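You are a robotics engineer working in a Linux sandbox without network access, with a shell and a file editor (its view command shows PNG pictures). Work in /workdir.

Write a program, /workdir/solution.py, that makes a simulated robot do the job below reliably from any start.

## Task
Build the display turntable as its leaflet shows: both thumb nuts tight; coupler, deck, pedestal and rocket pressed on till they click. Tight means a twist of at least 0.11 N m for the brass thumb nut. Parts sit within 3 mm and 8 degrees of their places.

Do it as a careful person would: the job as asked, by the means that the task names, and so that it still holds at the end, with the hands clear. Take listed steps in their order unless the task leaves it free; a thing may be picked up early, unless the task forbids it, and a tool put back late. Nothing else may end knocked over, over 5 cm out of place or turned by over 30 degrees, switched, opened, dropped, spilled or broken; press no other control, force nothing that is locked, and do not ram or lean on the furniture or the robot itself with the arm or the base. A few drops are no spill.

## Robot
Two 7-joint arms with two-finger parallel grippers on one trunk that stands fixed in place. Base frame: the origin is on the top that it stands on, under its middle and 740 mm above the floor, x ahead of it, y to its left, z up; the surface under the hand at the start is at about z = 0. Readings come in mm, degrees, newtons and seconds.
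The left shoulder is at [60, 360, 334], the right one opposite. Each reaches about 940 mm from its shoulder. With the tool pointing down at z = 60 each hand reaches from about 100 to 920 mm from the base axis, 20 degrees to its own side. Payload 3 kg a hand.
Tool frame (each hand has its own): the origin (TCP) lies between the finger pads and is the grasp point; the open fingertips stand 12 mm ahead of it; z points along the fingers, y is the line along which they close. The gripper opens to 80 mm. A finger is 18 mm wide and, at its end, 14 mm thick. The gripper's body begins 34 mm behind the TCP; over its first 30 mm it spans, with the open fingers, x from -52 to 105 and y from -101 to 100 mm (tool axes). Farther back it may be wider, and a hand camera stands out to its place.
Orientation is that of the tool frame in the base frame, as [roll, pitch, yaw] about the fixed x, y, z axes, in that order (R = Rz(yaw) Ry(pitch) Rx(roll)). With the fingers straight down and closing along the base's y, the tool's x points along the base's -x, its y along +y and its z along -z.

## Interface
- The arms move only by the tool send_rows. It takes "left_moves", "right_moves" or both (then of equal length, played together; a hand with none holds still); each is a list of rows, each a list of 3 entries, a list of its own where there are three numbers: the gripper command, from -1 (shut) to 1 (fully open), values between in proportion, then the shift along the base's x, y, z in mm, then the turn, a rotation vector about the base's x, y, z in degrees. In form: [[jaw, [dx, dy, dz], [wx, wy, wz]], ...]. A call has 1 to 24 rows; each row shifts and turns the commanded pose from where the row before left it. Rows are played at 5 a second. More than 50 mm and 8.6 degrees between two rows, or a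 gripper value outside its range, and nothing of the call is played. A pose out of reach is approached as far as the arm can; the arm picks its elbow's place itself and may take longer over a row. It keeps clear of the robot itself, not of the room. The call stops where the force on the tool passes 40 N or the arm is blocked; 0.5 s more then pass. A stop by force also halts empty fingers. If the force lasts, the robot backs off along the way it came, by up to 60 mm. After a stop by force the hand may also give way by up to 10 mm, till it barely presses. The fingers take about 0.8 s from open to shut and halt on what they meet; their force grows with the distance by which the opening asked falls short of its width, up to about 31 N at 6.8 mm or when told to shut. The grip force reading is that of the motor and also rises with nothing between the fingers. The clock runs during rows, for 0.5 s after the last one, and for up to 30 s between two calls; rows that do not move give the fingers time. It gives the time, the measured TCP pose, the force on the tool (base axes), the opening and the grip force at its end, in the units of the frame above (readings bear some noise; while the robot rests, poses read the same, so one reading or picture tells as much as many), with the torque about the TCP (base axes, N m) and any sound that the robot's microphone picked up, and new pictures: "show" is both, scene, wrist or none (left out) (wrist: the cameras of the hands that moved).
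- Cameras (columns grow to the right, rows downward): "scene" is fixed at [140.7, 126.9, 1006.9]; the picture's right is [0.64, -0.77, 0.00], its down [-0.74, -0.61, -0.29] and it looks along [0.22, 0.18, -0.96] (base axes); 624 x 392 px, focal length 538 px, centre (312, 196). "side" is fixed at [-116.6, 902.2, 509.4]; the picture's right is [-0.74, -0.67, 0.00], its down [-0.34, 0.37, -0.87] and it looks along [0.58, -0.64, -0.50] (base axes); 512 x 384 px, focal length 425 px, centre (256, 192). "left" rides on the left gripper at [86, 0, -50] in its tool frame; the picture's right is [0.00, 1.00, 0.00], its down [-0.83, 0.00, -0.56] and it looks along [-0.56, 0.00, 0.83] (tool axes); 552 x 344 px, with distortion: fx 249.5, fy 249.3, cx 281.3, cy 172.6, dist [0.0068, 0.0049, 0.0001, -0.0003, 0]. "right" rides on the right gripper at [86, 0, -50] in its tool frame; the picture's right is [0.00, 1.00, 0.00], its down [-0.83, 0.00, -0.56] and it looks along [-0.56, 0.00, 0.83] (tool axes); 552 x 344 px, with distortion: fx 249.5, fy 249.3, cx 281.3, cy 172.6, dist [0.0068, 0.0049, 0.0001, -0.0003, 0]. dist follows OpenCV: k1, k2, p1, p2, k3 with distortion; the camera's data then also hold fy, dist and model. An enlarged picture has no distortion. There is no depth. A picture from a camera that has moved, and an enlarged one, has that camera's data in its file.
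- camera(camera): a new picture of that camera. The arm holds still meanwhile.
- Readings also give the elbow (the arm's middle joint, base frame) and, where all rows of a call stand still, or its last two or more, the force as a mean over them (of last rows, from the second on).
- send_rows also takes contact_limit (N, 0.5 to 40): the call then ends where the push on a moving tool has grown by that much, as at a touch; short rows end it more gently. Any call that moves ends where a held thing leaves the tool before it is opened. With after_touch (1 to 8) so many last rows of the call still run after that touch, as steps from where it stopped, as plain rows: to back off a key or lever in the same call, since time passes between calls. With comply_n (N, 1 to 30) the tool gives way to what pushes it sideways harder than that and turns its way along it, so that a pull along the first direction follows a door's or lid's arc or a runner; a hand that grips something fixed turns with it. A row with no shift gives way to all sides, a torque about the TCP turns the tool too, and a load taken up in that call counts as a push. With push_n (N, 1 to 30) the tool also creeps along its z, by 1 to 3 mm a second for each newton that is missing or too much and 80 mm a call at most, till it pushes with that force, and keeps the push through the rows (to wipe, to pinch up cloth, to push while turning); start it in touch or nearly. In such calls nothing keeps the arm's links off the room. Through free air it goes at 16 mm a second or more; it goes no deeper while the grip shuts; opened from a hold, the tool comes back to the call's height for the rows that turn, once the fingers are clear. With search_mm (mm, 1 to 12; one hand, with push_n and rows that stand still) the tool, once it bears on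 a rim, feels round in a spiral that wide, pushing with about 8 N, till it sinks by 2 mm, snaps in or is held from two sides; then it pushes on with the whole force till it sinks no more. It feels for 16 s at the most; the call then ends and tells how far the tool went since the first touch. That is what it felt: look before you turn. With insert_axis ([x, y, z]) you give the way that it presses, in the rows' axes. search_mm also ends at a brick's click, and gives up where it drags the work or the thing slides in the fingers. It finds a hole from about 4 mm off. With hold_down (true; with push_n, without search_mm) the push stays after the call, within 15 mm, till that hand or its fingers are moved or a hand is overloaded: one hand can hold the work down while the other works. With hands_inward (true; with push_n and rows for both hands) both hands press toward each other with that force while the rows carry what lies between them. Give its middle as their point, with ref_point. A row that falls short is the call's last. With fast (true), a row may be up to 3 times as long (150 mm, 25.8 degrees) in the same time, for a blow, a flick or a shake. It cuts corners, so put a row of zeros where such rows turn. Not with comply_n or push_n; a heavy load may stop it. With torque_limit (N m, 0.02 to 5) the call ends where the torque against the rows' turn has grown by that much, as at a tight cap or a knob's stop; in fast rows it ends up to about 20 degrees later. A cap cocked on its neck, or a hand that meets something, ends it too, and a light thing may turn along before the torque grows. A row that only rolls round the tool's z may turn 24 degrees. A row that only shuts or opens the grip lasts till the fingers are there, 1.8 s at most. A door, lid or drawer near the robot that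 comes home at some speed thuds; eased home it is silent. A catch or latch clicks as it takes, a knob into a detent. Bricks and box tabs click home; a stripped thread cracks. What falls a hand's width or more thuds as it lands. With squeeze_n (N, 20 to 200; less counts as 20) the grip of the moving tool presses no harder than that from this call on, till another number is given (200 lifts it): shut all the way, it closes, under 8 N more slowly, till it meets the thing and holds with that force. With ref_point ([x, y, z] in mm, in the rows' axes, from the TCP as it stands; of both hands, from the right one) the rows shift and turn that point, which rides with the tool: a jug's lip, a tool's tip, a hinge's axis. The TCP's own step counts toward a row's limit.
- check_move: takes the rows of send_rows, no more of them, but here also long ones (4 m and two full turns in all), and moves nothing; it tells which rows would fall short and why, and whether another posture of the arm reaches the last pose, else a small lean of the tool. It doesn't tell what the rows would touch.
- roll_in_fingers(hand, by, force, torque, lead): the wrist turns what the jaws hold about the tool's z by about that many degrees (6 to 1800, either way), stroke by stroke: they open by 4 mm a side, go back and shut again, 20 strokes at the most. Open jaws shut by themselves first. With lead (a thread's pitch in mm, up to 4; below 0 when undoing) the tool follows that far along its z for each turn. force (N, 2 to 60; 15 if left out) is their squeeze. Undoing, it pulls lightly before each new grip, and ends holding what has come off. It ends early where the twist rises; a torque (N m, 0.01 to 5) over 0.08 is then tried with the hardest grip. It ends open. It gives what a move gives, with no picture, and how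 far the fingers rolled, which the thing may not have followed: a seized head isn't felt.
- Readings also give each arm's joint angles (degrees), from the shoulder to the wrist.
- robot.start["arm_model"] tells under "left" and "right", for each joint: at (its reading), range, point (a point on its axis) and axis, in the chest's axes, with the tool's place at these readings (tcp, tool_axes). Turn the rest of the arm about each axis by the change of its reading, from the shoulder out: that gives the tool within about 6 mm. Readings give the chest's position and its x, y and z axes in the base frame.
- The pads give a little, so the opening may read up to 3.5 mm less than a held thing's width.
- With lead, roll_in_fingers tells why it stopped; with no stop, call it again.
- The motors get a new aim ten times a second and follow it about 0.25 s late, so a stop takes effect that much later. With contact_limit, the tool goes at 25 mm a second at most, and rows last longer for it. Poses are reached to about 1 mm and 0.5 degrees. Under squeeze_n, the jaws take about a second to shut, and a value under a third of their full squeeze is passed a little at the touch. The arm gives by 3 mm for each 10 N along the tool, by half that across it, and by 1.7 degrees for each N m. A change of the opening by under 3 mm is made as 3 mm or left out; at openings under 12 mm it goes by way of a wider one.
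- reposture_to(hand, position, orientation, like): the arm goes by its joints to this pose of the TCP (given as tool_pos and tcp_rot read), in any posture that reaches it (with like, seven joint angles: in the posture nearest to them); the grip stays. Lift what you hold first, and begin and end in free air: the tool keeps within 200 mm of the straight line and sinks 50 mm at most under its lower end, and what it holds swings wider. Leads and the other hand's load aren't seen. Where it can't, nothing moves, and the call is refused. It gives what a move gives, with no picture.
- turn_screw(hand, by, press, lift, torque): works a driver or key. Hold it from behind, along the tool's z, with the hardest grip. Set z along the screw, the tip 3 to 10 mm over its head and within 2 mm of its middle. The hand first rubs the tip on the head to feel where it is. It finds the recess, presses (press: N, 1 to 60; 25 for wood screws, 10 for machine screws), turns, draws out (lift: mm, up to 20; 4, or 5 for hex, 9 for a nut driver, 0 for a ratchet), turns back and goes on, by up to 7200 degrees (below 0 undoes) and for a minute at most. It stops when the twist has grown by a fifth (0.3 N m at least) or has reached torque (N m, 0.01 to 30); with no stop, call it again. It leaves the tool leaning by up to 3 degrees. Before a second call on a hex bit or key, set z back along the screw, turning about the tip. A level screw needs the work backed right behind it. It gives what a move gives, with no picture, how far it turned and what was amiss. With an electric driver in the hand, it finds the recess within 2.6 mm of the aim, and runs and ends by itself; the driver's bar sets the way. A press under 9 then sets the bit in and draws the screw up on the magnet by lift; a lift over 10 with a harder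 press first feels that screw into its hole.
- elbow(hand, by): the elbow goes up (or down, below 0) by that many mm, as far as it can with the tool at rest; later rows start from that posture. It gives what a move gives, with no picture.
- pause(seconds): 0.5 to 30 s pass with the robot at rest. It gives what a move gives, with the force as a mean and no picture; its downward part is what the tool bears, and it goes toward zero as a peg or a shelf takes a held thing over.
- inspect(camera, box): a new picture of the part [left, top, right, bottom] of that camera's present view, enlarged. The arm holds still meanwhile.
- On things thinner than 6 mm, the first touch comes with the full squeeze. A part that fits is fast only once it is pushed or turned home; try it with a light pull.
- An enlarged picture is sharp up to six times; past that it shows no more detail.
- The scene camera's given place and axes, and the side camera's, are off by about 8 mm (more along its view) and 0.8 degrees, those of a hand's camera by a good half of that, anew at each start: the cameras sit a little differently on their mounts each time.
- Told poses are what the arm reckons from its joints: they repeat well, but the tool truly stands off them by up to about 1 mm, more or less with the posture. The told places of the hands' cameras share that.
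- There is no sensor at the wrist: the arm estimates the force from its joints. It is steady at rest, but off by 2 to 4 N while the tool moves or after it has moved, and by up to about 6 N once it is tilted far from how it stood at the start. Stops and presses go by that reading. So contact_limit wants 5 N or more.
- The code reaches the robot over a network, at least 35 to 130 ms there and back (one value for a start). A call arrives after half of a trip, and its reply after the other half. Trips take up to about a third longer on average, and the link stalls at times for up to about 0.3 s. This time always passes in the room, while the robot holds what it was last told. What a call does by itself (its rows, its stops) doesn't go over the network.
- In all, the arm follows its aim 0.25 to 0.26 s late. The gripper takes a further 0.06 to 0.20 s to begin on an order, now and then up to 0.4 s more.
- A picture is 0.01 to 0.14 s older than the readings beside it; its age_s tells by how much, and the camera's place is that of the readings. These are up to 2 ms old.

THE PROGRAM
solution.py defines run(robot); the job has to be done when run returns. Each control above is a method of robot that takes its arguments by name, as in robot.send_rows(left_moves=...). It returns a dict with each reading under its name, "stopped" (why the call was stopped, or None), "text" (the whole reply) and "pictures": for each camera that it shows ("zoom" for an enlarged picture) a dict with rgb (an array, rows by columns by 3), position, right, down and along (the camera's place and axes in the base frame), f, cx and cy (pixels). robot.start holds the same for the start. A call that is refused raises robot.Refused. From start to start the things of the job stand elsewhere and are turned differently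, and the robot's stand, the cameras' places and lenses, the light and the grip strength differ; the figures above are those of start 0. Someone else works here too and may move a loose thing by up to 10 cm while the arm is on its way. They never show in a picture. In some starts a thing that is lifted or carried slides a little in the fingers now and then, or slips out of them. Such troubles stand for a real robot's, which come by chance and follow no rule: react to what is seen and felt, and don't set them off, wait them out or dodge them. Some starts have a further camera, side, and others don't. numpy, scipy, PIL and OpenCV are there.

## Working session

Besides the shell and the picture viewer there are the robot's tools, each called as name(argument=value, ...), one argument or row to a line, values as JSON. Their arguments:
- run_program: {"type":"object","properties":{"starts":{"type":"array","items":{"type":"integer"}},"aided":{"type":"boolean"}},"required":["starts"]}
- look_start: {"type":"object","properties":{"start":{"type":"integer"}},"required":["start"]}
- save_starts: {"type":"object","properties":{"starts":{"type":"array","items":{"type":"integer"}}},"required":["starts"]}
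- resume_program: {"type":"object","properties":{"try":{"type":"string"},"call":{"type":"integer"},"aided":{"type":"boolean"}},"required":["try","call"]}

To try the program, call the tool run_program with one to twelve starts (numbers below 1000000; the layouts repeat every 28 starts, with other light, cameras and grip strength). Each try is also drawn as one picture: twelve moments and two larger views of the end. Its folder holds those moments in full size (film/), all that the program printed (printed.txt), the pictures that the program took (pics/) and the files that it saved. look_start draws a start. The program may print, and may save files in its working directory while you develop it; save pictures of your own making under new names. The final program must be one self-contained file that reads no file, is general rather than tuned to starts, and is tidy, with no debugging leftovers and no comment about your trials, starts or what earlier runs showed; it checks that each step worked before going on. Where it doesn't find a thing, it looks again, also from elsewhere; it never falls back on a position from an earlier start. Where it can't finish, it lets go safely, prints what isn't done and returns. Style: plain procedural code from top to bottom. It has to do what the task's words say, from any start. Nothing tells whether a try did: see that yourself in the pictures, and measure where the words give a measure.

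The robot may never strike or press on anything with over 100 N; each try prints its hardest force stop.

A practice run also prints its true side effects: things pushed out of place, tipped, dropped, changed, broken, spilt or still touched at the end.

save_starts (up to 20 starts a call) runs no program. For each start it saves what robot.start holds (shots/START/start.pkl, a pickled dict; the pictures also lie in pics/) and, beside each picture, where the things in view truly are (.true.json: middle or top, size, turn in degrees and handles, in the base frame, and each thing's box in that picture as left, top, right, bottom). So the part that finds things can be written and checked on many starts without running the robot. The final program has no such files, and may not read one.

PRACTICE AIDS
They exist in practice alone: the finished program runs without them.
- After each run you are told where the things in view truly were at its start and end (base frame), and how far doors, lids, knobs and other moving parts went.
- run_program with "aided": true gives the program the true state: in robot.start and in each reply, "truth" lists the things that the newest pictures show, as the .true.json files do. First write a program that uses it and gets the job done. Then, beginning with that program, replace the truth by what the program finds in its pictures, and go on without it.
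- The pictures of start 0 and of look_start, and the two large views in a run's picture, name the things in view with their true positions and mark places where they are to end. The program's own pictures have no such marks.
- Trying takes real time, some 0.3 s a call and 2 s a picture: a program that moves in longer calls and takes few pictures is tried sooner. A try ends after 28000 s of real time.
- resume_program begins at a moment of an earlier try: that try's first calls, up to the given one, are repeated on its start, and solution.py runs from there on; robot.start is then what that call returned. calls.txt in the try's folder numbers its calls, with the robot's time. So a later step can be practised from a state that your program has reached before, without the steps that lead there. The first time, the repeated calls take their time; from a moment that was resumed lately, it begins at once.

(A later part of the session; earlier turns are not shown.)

```bash
cd /workdir; ls; ls runs | tail -15; cat lg.sh; cat st.sh; cat v/o1.txt v/o2.txt | tail -60
```

```text
__pycache__
build.sh
colours.pkl
crops.py
dev.py
dr.py
e1.py
e10.py
e11.py
e12.py
e13.py
e14.py
e15.py
e16.py
e17.py
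e2.py
e3.py
e4.py
e5.py
e6.py
e7.py
e8.py
e9.py
ed.py
ev.py
explib.py
fix009.pkl
fix031.pkl
ik.py
kin.py
kin2.py
lg.sh
lint.py
mkp2.py
mkx.sh
models.py
mont.py
o1.txt
o2.txt
p1.py
p2.py
p3.py
p4.py
p5.py
p6.py
parts.py
pics
probe1.py
rc.py
rs.py
runs
rv.py
sd.py
shapefit.py
shot.sh
shots
sl.sh
solution.py
src
src_bak1
src_bak2
src_bak3
src_bak4
src_bak5
src_bak6
src_bak7
src_bak8
st.sh
start0
summ.py
t1.py
t10.py
t11.py
t12.py
t13.py
t14.py
t15.py
t16.py
t17.py
t18.py
t19.py
t2.py
t20.py
t21.py
t22.py
t23.py
t24.py
t25.py
t26.py
t27.py
t28.py
t29.py
t3.py
t30.py
t31.py
t32.py
t33.py
t34.py
t35.py
t36.py
t37.py
t4.py
t40.py
t41.py
t42.py
t43.py
t44.py
t45.py
t46.py
t47.py
t48.py
t49.py
t5.py
t50.py
t6.py
t7.py
t8.py
t9.py
tw.py
v
v1.py
vcore.py
xl.py
046_start341
046_start342
046_start343
047_start344
047_start345
047_start346
047_start347
047_start348
047_start349
047_start350
047_start351
047_start352
047_start353
047_start354
047_start355
#!/bin/bash
# lg.sh run start from to [width]: log between line numbers
sed -n $3,$4p runs/$1_start$2/log.txt | grep -v "off aim" | sed -E 's/ r[0-9]+ / /; s/\{.contact_limit.: ([0-9]+)\}/c\1/; s/\{.push_n.: ([0-9]+)\}/P\1/; s/.push_n.: /P/; s/, .search_mm.: /S/; s/, /,/g; s/ +/ /g; s/ dq [0-9] dp [^]]*\] q[^]]*\] like[^]]*\]//; s/ dq [0-9] dp [^]]*\]//; s/\[ /[/g; s/array//g; s/stops so far: [0-9]+(,the hardest at [0-9]+ N)?;?//; s/hardest press of base,trunk or arm so far: [0-9]+ N;?//; s/\(left hand\): //; s/the force on the tool changed by as much as was asked.*/TOUCH/; s/; the commanded.*//; s/left hand out of reach,approached as far as the arm can/OOR/; s/the left tool went since the first touch/went/; s/(-?180\.0|-?179\.[0-9]),/D,/; s/ g[0-9.]+//; s/\.[0-9]+([],])/\1/g9' | cut -c1-${5:-170}
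#!/bin/bash
# st.sh RUN: per start: steps reached and troubles
for d in runs/$1_start*; do s=${d##*start}; echo -n "$s(L$((s%28))): "; awk '/^=====/{n=substr($2,1,3) ($3=="True"?"T":""); t=$4; if(!tr) k++; tr=0} /^TROUBLE/{sub(/TROUBLE /,""); printf "[%s L%d %s] ", n, NR, substr($0,1,70); tr=1} /^  #/{tt=$2; rr=$3} END{print "-> step",k,n,tt,rr}' $d/log.txt; tail -n 3 $d/printed.txt | grep -v "^Trouble\|is built" | cut -c1-150; done
0 271s spa:34 spa:45>f37 mot:91p-5f>f32>p-5 nut:48[96 c83] nut:60>f42[96 c92f] pos:36 pos:37 pos:43>f39 pos:84>f50 cou:74p50(S p50 l0):66 dec:47 ped:68 roc:31(S p-0 l95):98p35>p-60 end
1 497s spa:38 spa:86p50(S p50 l0):42>f38 mot:66f>f36 nut<3>:162p50(S p50 l0):49[96 c83] nut:45>f40[96 c95f] pos:51f pos:31 pos:64>f38 pos<2>:109p45(S p45 l0):67>f43 cou:53 dec:89 ped:50p30(S p30 l0):59 roc:108p40>p-62 end
2 252s spa:57>f39 spa:115p35f>p35 mot:89p-10f>f19>p-10 nut:51>f40[96 c91f] nut:116>f84[72 c167f] pos:49>f40 pos:58>f41 pos:103p-10>f46>p-10 pos:31p-5(S p-5 l0):15(S p-0 l0):144p15>f96>p15 cou:89p60(S p60 l0):50>f42 dec:83f>f42 ped:67>f59 roc:114p35>p-60 end
3 162s spa:76f spa:48>f39 mot:80p45(S p45 l0):55p5>p5 nut:28[96 c83] nut:45>f40[96 c108f] pos:62 pos:23 pos:110p40(S p40 l0):61p10>f29>p10 pos:87>f51 cou:69f dec:51 ped:51 roc<4>:128p-15(S p-14 l103):111p45f>p-57 end
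4 105s spa:40 spa:69f>f30 mot:90p-10f>f21>p-10 nut:48[96 c88] nut:45>f41[96 c92f] pos:53p5f>p5 pos:36 pos:60>f45 pos:41p-20(S p-20 l0):42>f39 cou:80p55(S p55 l0):73 dec:74 ped:84 roc:144p40>p-62 end
6 74s spa:12 spa:73p40(S p40 l0):30 mot:75p10f>p10 nut:14[96 c71] nut:31[96 c83] pos:40 pos:68p-20>p-20 pos:49>f41 pos:34 cou:70p50(S p50 l0):23 dec:32 ped:133p40>p40 roc:107p45>p-57 end
7 48s spa:14 spa:28 mot:72p-10f>f26>p-10 nut:28[120 c65] nut:31[120 c83] pos:34 pos:31 pos:59p5>f40>p5 pos:85p-10>p-10 cou:75p55(S p55 l0):25 dec:25 ped:42 roc:110p40>p-62 end
8 74s spa:17 spa:32 mot:70p5f>p5 nut:11[96 c69] nut:73~3[96 c85] pos:55p-5>p-5 pos:22 pos:58>f39 pos<3>:171p55(S p55 l0):41 cou:51f dec:30 ped:36 roc:57p10(S p9 l103):178p45f>p-57 end
10 92s spa:19 spa:29 mot:77p40(S p40 l0):99p-20>p-20 nut:51f[120 c71] nut:28[120 c82] pos:28 pos:48f pos:51>f39 pos:61f cou:75p55(S p55 l0):42 dec:18 ped:44 roc<3>:173p55f(S p55 l102):103p45>p-57 end
11 168s spa:50>f40 spa:102f>f30 mot:52>f48 nut:97p-25(S p55 l10):60[96 c99] nut:44>f39[96 c93f] pos:79p-25(S p-25 l0):46>f40 pos:33 pos:47>f42 pos:87p10f>f25>p10 cou:76p55(S p55 l0):68 dec:48 ped:54 roc:45 end
12 64s spa:37~3 spa:53>f38 mot:48>f46 nut:48[96 c80] nut:54>f40[96 c93f] pos:43 pos:55p10f>p10 pos:50p5>f38>p5 pos:80>f49 cou:43 dec:108f ped:45 roc:117p40>p-62 end
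13 83s spa:87f spa:30 mot:65f nut:9[120 c66] nut:29[120 c83] pos:24 pos:26 pos:125f>f31 pos:143p-10f>p-10 cou:72p50(S p50 l0):50 dec:19 ped:28 roc:40(S p-0 l102):110p45>p-57 end
14 109s spa:13 spa:30 mot:85p10f>p10 nut:13[96 c67] nut:305p15(S p9 l90):70p-20(S p53 l17):28[96 c83] pos:60f pos:29 pos:125p35(S p35 l0):72p20>p20 pos:56p5>p5 cou:112f dec:21 ped:31 roc:124p40f>p-62 end
16 259s spa:44f spa:38p30(S p30 l0):32 mot:70p45(S p45 l0):57p5f>p5 nut:13[120 c67] nut:36[120 c82] pos:21 pos:13 pos:46>f38 pos:50p5>p5 cou:72p50(S p50 l0):49 dec:20 ped:11(S p-0 l0):29 roc:49(S p-0 l102):109p45>p-57 end
17 299s spa:39p30~3(S p30 l0):42>f40 spa:52>f38 mot:73>f49 nut:58[120 c101] nut:51>f40[96 c92f] pos:74p5>p5 pos:36 pos:46>f39 pos:65p-5>f46>p-5 cou:75>f73 dec:107f>f83 ped:108>f106 roc:120p45~3>p-57 end
18 251s spa:13 spa:36p30(S p30 l0):28 mot:75p40(S p40 l0):39 nut:14[120 c65] nut:65f[120 c81] pos:63f pos:21 pos:129f>f31 pos:43 cou:71p50(S p50 l0):26 dec:41 ped:79 roc:137p40f>p-62 end
19 188s spa:37 spa:42>f37 mot:135p-5f>f45>p-5~4 nut<3>:153p50(S p50 l0):57[120 c83] nut:51>f40[96 c95f] pos:58f pos:25 pos:64p10>f29>p10 pos:73p10>f25>p10 cou:88f dec:81f ped:59 roc:45(S p-0 l102):109p45>p-57 end
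20 131s spa:16 spa:33 mot:73p5f>p5 nut<1>:134p-25f(S p56 l9):22[96 c67] nut:33[96 c85] pos:80p-10>p-10 pos:20 pos:44>f39 pos:45 cou:81p55(S p55 l0):28 dec:42 ped:41 roc:111p45>p-57 end
21 87s spa:19 spa:61f mot:64f nut:73p45(S p45 l0):63[120 c67] nut:30[120 c82] pos:110p15>p15 pos:14 pos:65p20>p20 pos:27 cou:80p55(S p55 l0):23 dec:18 ped:34 roc:112p45>p-57 end
22 116s spa<1>:41(S p-0 l0):8 spa:67f mot:56f nut:11[96 c69] nut:36[96 c87] pos:SHOVE<13>:251p60(S p60 l0):16 pos:12 pos:71p-10>f30>p-10 pos:33 cou:13 dec:38 ped:21 roc:50p5(S p4 l103):210p45f>p-57 end
23 104s spa:14 spa:35 mot:71p-10f>p-10 nut:10[120 c68] nut:96p35(S p35 l0):50[120 c83] pos:28 pos:73p50(S p50 l0):30 pos:61p10>p10 pos:38 cou:47f dec:18 ped:30 roc<9>:156p15(S p15 l102):119p45>p-57 end
24 59s spa:28 spa:29 mot:64p30(S p30 l0):19 nut:7[120 c68] nut:79p45(S p45 l0):86[120 c82] pos:25 pos:30 pos:45>f38 pos:57 cou:47f dec:17 ped:29 roc:41(S p-0 l102):104p45>p-57 end
25 54s spa:34 spa:73f>f31 mot:68>f50 nut:38[96 c84] nut:43>f39[96 c99f] pos:54f pos:15 pos:55p5>f38>p5 pos:43>f39 cou:41 dec:61f~3 ped:44 roc:41 end
26 58s spa:13 spa:38 mot:81p10f>p10 nut:7[120 c67] nut:29[120 c83] pos:43p5>p5 pos:23 pos:69p5>f36>p5 pos:45 cou:66p45(S p45 l0):25 dec:37 ped:30 roc:40(S p-0 l102):119p45>p-57 end
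27 127s spa:12 spa:65f mot:83p50(S p50 l0):86p10>p10 nut:12[120 c65] nut:107f[120 c82] pos:37 pos:31 pos:81f>f30 pos<1>:42(S p-0 l0):27 cou:67p45(S p45 l0):25 dec:24 ped:30 roc:65p15(S p15 l102):126p45>p-57 end
9 100s spa:48>f38 spa:81>f81 mot:79f>f48~3 nut:45>f39[120 c91f] nut:144f>f70[96 c131f] pos:92p55(S p55 l0):64>f44 pos:70p-15>p-15 pos:123p20>p20 pos:123p-10f>f49>p-10 cou:67f>f36 dec:124f>f53 ped:88>f73 roc:122p35>p-60 end
```

```bash
cd /workdir; cat src/j_handling.py
```

```text
# ---------------------------------------------------------------- handling the parts

MOST_FAILURES = 8  # in one step
TROUBLES = (RuntimeError, ValueError, cv2.error)  # the last two come of a picture with nothing to match in it
# Where to try, in turn, when a part comes down on the rim of its seat.
PECKS = [(0, 0, 0)] * 2 + [moved(spin(turn), (radius, 0, 0)) for radius, count in ((0.55, 6), (1.1, 10)) for turn in np.arange(0, 360, 360 / count)]


def shove(cell, way, what):
    """Come down beside something and push it along the top."""
    set_jaws(cell, way.opening)
    hover_over(cell, way)
    cell.stale = True
    descend(cell, way.pose, what)
    move(cell, frame(way.shift) @ way.pose, step=3, touch=14)
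    move(cell, way.pose, step=10)
    leave(cell)


def make_room(cell, step):
    """Push the plinth a little aside if the hand can't work at this step's seat as it stands."""
    way = not seat_in_reach(cell, step) and plan_shove(cell, lambda after: seat_in_reach(after, step))
    if way:
        log("make room", vec(way.pose), way.shift)  #dbg
        shove(cell, way, "plinth")
        look_over(cell)


def choose(cell, step):
    """A loose part for this step and the grasp for it. The top is searched again if none is known, and room is made if need be."""
    def doubt(thing):
        return apart(thing.pose, cell.plinth.pose)[0] / 1200 - thing.sureness

    for looks in range(5):
        views, stuck = look_over(cell) if cell.stale else [], []
        loose, careful = sorted((thing for thing in cell.things if thing.name == step.name), key=doubt), looks or step.name in cell.doubted
        for count, thing in enumerate(chain(loose, suspects(views, step.name, cell.things))):
            thing = study(cell, thing) if careful or count >= len(loose) else thing
            if thing:
                dump(cell)  #dbg
                grasp = plan_grasp(cell, thing, step.seat)
                log_thing(f"plan {grasp and (round(grasp.cost), grasp.direct, vec(grasp.pose), grasp.joints.round())}", cell, thing)  #dbg
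                if grasp:
                    return thing, grasp
                stuck.append(thing)
        way = careful and stuck and (plan_shove(cell, lambda after: plan_grasp(after, stuck[0], step.seat)) or plan_nudge(cell, stuck[0]))
        if way:
            log("shove", vec(way.pose), way.shift, way.opening)  #dbg
            shove(cell, way, step.name)
        cell.stale = True
    raise RuntimeError(f"no {step.name} is to be seen where the hand could take it")


def descend(cell, pose, what):
    """Bring the open fingers down round something, feeling the way."""
    move(cell, raised(pose, 40), step=5, touch=12)
    if not move(cell, pose, step=5, touch=9) and apart(tool_now(cell), pose)[0] > 2.5:
        raise RuntimeError(f"something is in the way of the fingers at the {what}")


def still_there(cell, thing, grasp):
    """Look at the thing from above. Gives it with the tool pose for the grasp, or None if it or its neighbours are not as expected."""
    hold, before = inv(grasp.pose) @ thing.pose, changed(thing)
    look_around(cell)
    view = close_view(cell, middle_of(thing), 1.2 * thing.shape.radius + 8)
    read_colours(view)
    rub_out_racks(view, cell.things)
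    seen = max(judged([view], thing), judged([view], before), key=lambda each: each.share)
    log_thing(f"close {seen.share:.2f}", cell, seen); shot("close", view, [(seen.shape, seen.pose)])  #dbg
    cell.things, seen.sureness = [other for other in cell.things if other is not thing], max(seen.sureness, 0.6 * seen.share)
    if seen.share > 0.15:
        put_in_stock(cell, seen)
    if seen.share < (0.3 if thing.name in cell.doubted else 0.5):
        cell.doubted.add(thing.name)
        return None
    pose = seen.pose @ inv(hold)
    distance, angle = apart(pose, grasp.pose)
    room = hand_room(surroundings(cell, seen).points, pose, grasp.grip.opening, RISE)
    return (seen, pose) if distance < 12 and angle < 15 and room > 0.8 else None


def pick_up(cell, step):
    """Take a part for this step; tells whether it is held so that it can go straight onto its seat."""
    for _ in range(5):
        thing, grasp = choose(cell, step)
        set_jaws(cell, grasp.grip.opening)
        hover_over(cell, grasp)
        found = still_there(cell, thing, grasp)
        set_jaws(cell, grasp.grip.opening)
        if found:
            break
        leave(cell)
    else:
        raise RuntimeError(f"the {step.name} is never where it was seen")
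    thing, pose = found
    descend(cell, pose, step.name)
    set_jaws(cell, 0)
    if not grasp.grip.width - 3.6 < cell.now["left_opening"] < grasp.grip.widest + 1.5:
        set_jaws(cell, grasp.grip.opening)
        raise RuntimeError(f"the fingers have not closed on the {step.name} as they should")
    cell.things = [other for other in cell.things if other is not thing]
    cell.held = SimpleNamespace(**vars(thing), grip=grasp.grip, hold=hold_at(pose, grasp.grip, thing))
    leave(cell)
    return grasp.direct


def let_go(cell, opening):
    """Open the fingers and draw the hand up off the part."""
    cell.held = None
    set_jaws(cell, opening)
    lift(cell)


def set_down(cell, step):
    """Put the held part on a bare spot of the top."""
    part = cell.held
    for _ in range(4):
        measure_hold(cell)
        dump(cell)  #dbg
        way = plan_set_down(cell, part, part.hold, part.grip.release, step.seat)
        if not way:
            break
        log("set down", vec(way.pose), way.joints.round(), bool(way.onward))  #dbg
        hover_over(cell, way)
        look_around(cell)
        points = surroundings(cell).points
        nearest = norm(points[:, :2] - moved(way.pose @ part.hold, part.shape.middle)[:2], axis=1).min()
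        if nearest > way.radius and hand_room(points, way.pose, way.opening, RISE) > 0.8:
            move(cell, raised(way.pose, 7), step=5, touch=9)
            move(cell, raised(way.pose, -3), step=1, touch=6)
            if tool_now(cell)[2, 3] < way.pose[2, 3] + 8:
                let_go(cell, way.opening)
                cell.things.append(way.result)
                look_around(cell)
                return leave(cell)
            cell.failed.append(way.pose)
        leave(cell)
    raise RuntimeError(f"there is no place to put the {part.name} down")


def hover_over_seat(cell, step):
    """Bring the held part over its seat, wherever the plinth now stands; gives the seat, turned as suits the arm."""
    part = cell.held
    for _ in range(3):
        way = plan_mount(cell, surroundings(cell), part.name, step.seat, part.hold, part.grip.release)
        if not way:
            break
        log("mount", vec(way.pose), way.joints.round(), round(way.cost))  #dbg
        hover_over(cell, way)
        if not measure_hold(cell) or slant_of(part.hold) > KINDS[part.name].most_slant + 6:
            break
        if not track_plinth(cell):
            leave(cell)
            look_over(cell)
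        else:
            pose = cell.plinth.pose @ way.seat @ inv(part.hold)
            distance, angle = apart(pose, way.pose)
            if distance < 15 and angle < 10 and hand_room(surroundings(cell).points, pose, part.grip.release, RISE) > 0.5:
                return way.seat
            leave(cell)
    raise RuntimeError(f"the {part.name} can't be brought to its seat as it is held")


def press_on(cell, seat):
    """Lower the held part onto its seat and push it down; tells whether it was felt or heard to go home."""
    part, known = cell.held, KINDS[cell.held.name]

    def above(height, aside=STILL):
        return frame(aside + height * UP) @ cell.plinth.pose @ seat @ inv(part.hold)

    def gap():
        return tool_now(cell)[2, 3] - above(0)[2, 3]

    def on_rim():
        return gap() > known.depth - 2

    move(cell, above(min(known.depth + 22, gap())))
    for count, aside in enumerate(PECKS):
        if count % 6 < 2 and count < 13:
            move(cell, above(known.depth + 7), step=5, touch=9)
            measure_hold(cell)
            track_plinth(cell)
            sharpen_on(cell, raised(seat, known.depth), max(24, part.shape.radius))
        else:
            move(cell, raised(cell.aim, 5))
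        move(cell, above(known.depth + 2.5, aside), step=5)
        cell.heard = ""
        move(cell, above(-1.5, aside), step=1, touch=7)
        log("gap", round(gap(), 1), "of", known.depth, "peck", count)  #dbg
        if not on_rim():
            break
    else:
        move(cell, raised(cell.aim, 5))
        move(cell, above(known.depth + 1), step=5)
        push(cell, 8, search_mm=3)
        log("gap after search", round(gap(), 1))  #dbg
    if on_rim():
        raise RuntimeError(f"the {part.name} doesn't go onto its seat")
    for force in (8, 14, 22, 30, 30) if known.clicks else (8, 14):
        if not ("snap" in cell.heard if known.clicks else gap() < 1.2):
            push(cell, force)
            log("gap at", force, round(gap(), 1), cell.heard)  #dbg
    return "snap" in cell.heard if known.clicks else gap() < 2.2


def note_built(cell, built):
    """Keep this list of (name, seat) as what is on the plinth, and make it part of the plinth's model."""
    cell.built, pieces = built, [("plinth", np.eye(4)), *built]
    cell.plinth.shape = joined([(SHAPES[name], seat) for name, seat in pieces])
    cell.plinth.tops = [(half_x, half_y, seat[2, 3] + height) for name, seat in pieces for half_x, half_y, height in KINDS[name].tops]


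def install(cell, step):
    """Fetch a part, take it anew if need be, put it on its seat, and see that it sits there."""
    for _ in range(4):
        if pick_up(cell, step):
            break
        set_down(cell, step)
    else:
        raise RuntimeError(f"there is no grasp that brings the {step.name} to its seat")
    seat = hover_over_seat(cell, step)
    home = press_on(cell, seat)
    let_go(cell, cell.held.grip.release)
    open_wide(cell)
    note_built(cell, cell.built + [(step.name, seat)])
    pose = None
    try:
        pose = seen_on_seat(cell, step.name, seat, np.arange(0, KINDS[step.name].depth + 3, 3))
    finally:
        home = home and pose is not None and apart(pose, cell.plinth.pose @ seat)[0] < 4.5
        if not home:
            note_built(cell, cell.built[:-1])
            cell.things += [] if pose is None else [thing_at(step.name, pose, 2)]
            cell.stale = pose is None
    if not home:
        raise RuntimeError(f"the {step.name} is not home on its seat")


def turned_along(cell, seat):
    """How far the plinth has turned with the nut on this seat since it was last seen."""
    before = cell.plinth.pose
    track_plinth(cell, [seat @ spin(-angle) @ inv(seat) for angle in range(0, 21, 4)])
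    return -turn_of(cell.plinth.pose @ inv(before))[2]


def twist_firmly(cell, seat, start):
    """Turn the nut on a little with the hardest grip; tells whether it holds so fast that it takes the plinth along."""
    set_jaws(cell, 0)
    track_plinth(cell)
    turned = 0
    for angle in (8, 16, 24):
        if turned < 2.5:
            move(cell, start @ spin(angle))
            turned += turned_along(cell, seat)
    log("twist", angle, turned)  #dbg
    set_jaws(cell, NUT_OPENING)
    move(cell, start)
    return turned >= 2.5


def turn_till_tight(cell, seat, start):
    """Turn the nut by short strokes till the wrist has felt the torque twice, or till the loose plinth gives way to it."""
    felt = 0
    for _ in range(40):
        reply = call(cell, "roll_in_fingers", hand="left", by=18, force=60, torque=NUT_TORQUE, lead=THREAD_PITCH)
        cell.aim, stopped = tool_now(cell), "twist" in (reply["stopped"] or "")
        felt += stopped
        move(cell, start)
        if turned_along(cell, seat) > 4 or stopped and twist_firmly(cell, seat, start) or felt == 2:
            return True
    return False


def tighten(cell, step):
    """Spin the nut down its stud, then turn it till it is tight."""
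    way = plan_strokes(cell, cell.plinth.pose @ step.seat)
    if not way:
        raise RuntimeError("the fingers have no room to turn the nut")
    log("strokes", way.sweep, vec(way.pose), way.joints.round())  #dbg
    on_plinth = inv(cell.plinth.pose) @ way.pose
    set_jaws(cell, NUT_OPENING)
    hover_over(cell, way)
    open_wide(cell)
    if not track_plinth(cell):
        cell.stale = True
        raise RuntimeError("the plinth is not where it was")
    sharpen_on(cell, step.seat, 24)
    start = cell.plinth.pose @ on_plinth
    set_jaws(cell, NUT_OPENING)
    descend(cell, start, "nut")
    while step.free_turn >= 24:
        count = min(way.sweep, step.free_turn) // 24
        step.free_turn -= 24 * count
        if not play(cell, [row(0), *[row(0, turn=-24 * UP)] * count, row(NUT_OPENING), *[row(NUT_OPENING, turn=24 * UP)] * count]):
            raise RuntimeError("the hand was stopped while it spun the nut")
    track_plinth(cell)
    tight = turn_till_tight(cell, step.seat, start)
    lift(cell)
    open_wide(cell)
    note_built(cell, [(name, step.seat if name == "nut" and apart(seat, step.seat)[0] < 9 else seat) for name, seat in cell.built])
    pose = seen_on_seat(cell, "nut", step.seat, (0, 2, 4))
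    if not tight or pose is None or (inv(cell.plinth.pose @ step.seat) @ pose)[2, 3] > 1.5:
        raise RuntimeError("the nut has not come tight")


def free_hand(cell, step):
    """Get the hand up and empty, wherever the last step has left it."""
    if apart(cell.aim, tool_now(cell))[0] > 2 or apart(cell.aim, tool_now(cell))[1] > 2:
        cell.aim = tool_now(cell)
    if not cell.held:
        set_jaws(cell, cell.opening or cell.now["left_opening"] + 7)
    leave(cell)
    if cell.held:
        set_down(cell, step)


def start_cell(robot):
    """All that the program knows and keeps track of."""
    lens = robot.start["pictures"]["left"]
    camera = frame(lens["position"], Rotation.from_matrix(np.c_[lens["right"], lens["down"], lens["along"]]).as_rotvec(degrees=True))
    plinth = thing_at("plinth", frame((0, 0, -999)))
    cell = SimpleNamespace(
        robot=robot, now=dict(robot.start), heard="", at_rest=True, opening=WIDE_OPEN, held=None,
        goal=np.eye(4), failed=[], doubted=set(), refused=[np.full(7, 999)],
        lens=SimpleNamespace(f=lens["f"], centre=np.array([lens["cx"], lens["cy"]]), size=np.array(lens["rgb"].shape[1::-1])),
        gains=np.ones(3, np.float32), calibrated=False, surveys=0, stale=True,
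        plinth=plinth, first_place=None, things=[plinth], built=[], steps=leaflet_steps())
    cell.aim = cell.entry = cell.hover = tool_now(cell)
    cell.mount = inv(cell.aim) @ camera
    return cell


def run(robot):
    cell = start_cell(robot)
    park_right_hand(cell)
    while cell.steps and len(cell.failed) < MOST_FAILURES:
        step = cell.steps[0]
        log("=====", step.name, step.turns, cell.now["time"])  #dbg
        try:
            free_hand(cell, step)
            if not cell.calibrated:
                prepare_camera(cell)
            if cell.stale:
                look_over(cell)
            if cell.failed:
                make_room(cell, step)
            (tighten if step.turns else install)(cell, step)
            cell.steps, cell.failed = cell.steps[1:], []
        except TROUBLES as trouble:
            print(f"Trouble: {trouble}.")
            log("TROUBLE", trouble); log_trace(trouble)  #dbg
            cell.failed.append(cell.goal)
            cell.doubted.add(step.name)
    try:
        free_hand(cell, step)
        go_to_station(cell, STATIONS[0][2])
    except TROUBLES as trouble:
        print(f"Trouble: {trouble}.")
    left = [("tightening a " if step.turns else "") + step.name for step in cell.steps]
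    print("Not done: " + ", ".join(left) + "." if left else "The turntable is built.")
```

```bash
cd /workdir; grep -n "=====\|TROUBLE" runs/047_start353/log.txt | cut -c1-150; wc -l runs/047_start353/log.txt; ls runs/047_start353 | head -100 | tr '\n' ' '; cat runs/047_start353/printed.txt | tail -30 | cut -c1-200
```

```text
3:===== spacer False 5.5
59:TROUBLE the spacer has slipped out of the fingers
60:===== spacer False 82.7
103:TROUBLE something is in the way of the fingers at the spacer
104:===== spacer False 173.1
128:TROUBLE something is in the way of the fingers at the spacer
129:===== spacer False 210.9
272:===== spacer False 408.9
371:===== motor False 542.8
422:===== nut False 589.5
471:===== nut False 639.1
545:===== nut True 748.5
656:===== nut True 960.0
779:===== nut True 1214.0
875:===== nut True 1385.3
971:===== post False 1544.5
990:TROUBLE the post has slipped out of the fingers
991:===== post False 1566.3
1145:===== post False 1819.3
1197:===== post False 1878.2
1226:TROUBLE the post has slipped out of the fingers
1227:===== post False 1924.4
1338:===== post False 2129.7
1394:===== coupler False 2195.9
1463:TROUBLE the coupler is not home on its seat
1464:===== coupler False 2267.4
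1519:TROUBLE the fingers have not closed on the coupler as they should
1520:===== coupler False 2433.7
1547:TROUBLE the fingers have not closed on the coupler as they should
1548:===== coupler False 2508.7
1575:TROUBLE the fingers have not closed on the coupler as they should
1576:===== coupler False 2581.9
1603:TROUBLE the fingers have not closed on the coupler as they should
1604:===== coupler False 2656.8
1631:TROUBLE the fingers have not closed on the coupler as they should
1632:===== coupler False 2731.6
1659:TROUBLE the fingers have not closed on the coupler as they should
1660:===== coupler False 2806.2
1687:TROUBLE the fingers have not closed on the coupler as they should
1694 runs/047_start353/log.txt
calls.txt cell_0034.pkl cell_0086.pkl cell_0109.pkl cell_0132.pkl cell_0148.pkl cell_0170.pkl cell_0186.pkl cell_0209.pkl cell_0258.pkl cell_0275.pkl cell_0299.pkl cell_0336.pkl cell_0373.pkl cell_0439.pkl cell_0877.pkl cell_0923.pkl cell_0939.pkl cell_0961.pkl cell_0978.pkl cell_1001.pkl cell_1045.pkl cell_1089.pkl cell_1141.pkl cell_1157.pkl cell_1179.pkl cell_1225.pkl cell_1262.pkl cell_1379.pkl cell_1405.pkl cell_1431.pkl cell_1457.pkl cell_1483.pkl cell_1509.pkl cell_1535.pkl dbg_0008_fingers.jpg dbg_0030_plinth.jpg dbg_0034_fingers.jpg dbg_0040_around.jpg dbg_0041_close.jpg dbg_0041_close.pkl dbg_0077_plinth.jpg dbg_0092_around.jpg dbg_0093_close.jpg dbg_0093_close.pkl dbg_0115_around.jpg dbg_0116_close.jpg dbg_0116_close.pkl dbg_0138_around.jpg dbg_0139_close.jpg dbg_0139_close.pkl dbg_0148_hold.jpg dbg_0148_hold.pkl dbg_0152_around.jpg dbg_0160_around.jpg dbg_0176_around.jpg dbg_0177_close.jpg dbg_0177_close.pkl dbg_0186_hold.jpg dbg_0186_hold.pkl dbg_0191_around.jpg dbg_0199_around.jpg dbg_0216_around.jpg dbg_0217_close.jpg dbg_0217_close.pkl dbg_0230_hold.jpg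 dbg_0230_hold.pkl dbg_0231_track.jpg dbg_0235_hold.jpg dbg_0235_hold.pkl dbg_0236_track.jpg dbg_0237_sharpen.jpg dbg_0237_sharpen.pkl dbg_0246_track.jpg dbg_0247_seen.jpg dbg_0247_seen.pkl dbg_0265_around.jpg dbg_0266_close.jpg dbg_0266_close.pkl dbg_0275_hold.jpg dbg_0275_hold.pkl dbg_0280_around.jpg dbg_0288_around.jpg dbg_0305_around.jpg dbg_0306_close.jpg dbg_0306_close.pkl dbg_0318_hold.jpg dbg_0318_hold.pkl dbg_0319_track.jpg dbg_0323_hold.jpg dbg_0323_hold.pkl dbg_0324_track.jpg dbg_0325_sharpen.jpg dbg_0325_sharpen.pkl dbg_0334_track.jpg dbg_0335_seen.jpg dbg_0335_seen.pkl dbg_0342_around.jpg dbg_0343_close.jpg dbg_0343_close.pkl Trouble: the spacer has slipped out of the fingers.
Trouble: something is in the way of the fingers at the spacer.
Trouble: something is in the way of the fingers at the spacer.
Trouble: the post has slipped out of the fingers.
Trouble: the post has slipped out of the fingers.
Trouble: the coupler is not home on its seat.
Trouble: the fingers have not closed on the coupler as they should.
Trouble: the fingers have not closed on the coupler as they should.
Trouble: the fingers have not closed on the coupler as they should.
Trouble: the fingers have not closed on the coupler as they should.
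Trouble: the fingers have not closed on the coupler as they should.
Trouble: the fingers have not closed on the coupler as they should.
Trouble: the fingers have not closed on the coupler as they should.
Not done: coupler, deck, pedestal, rocket.
```

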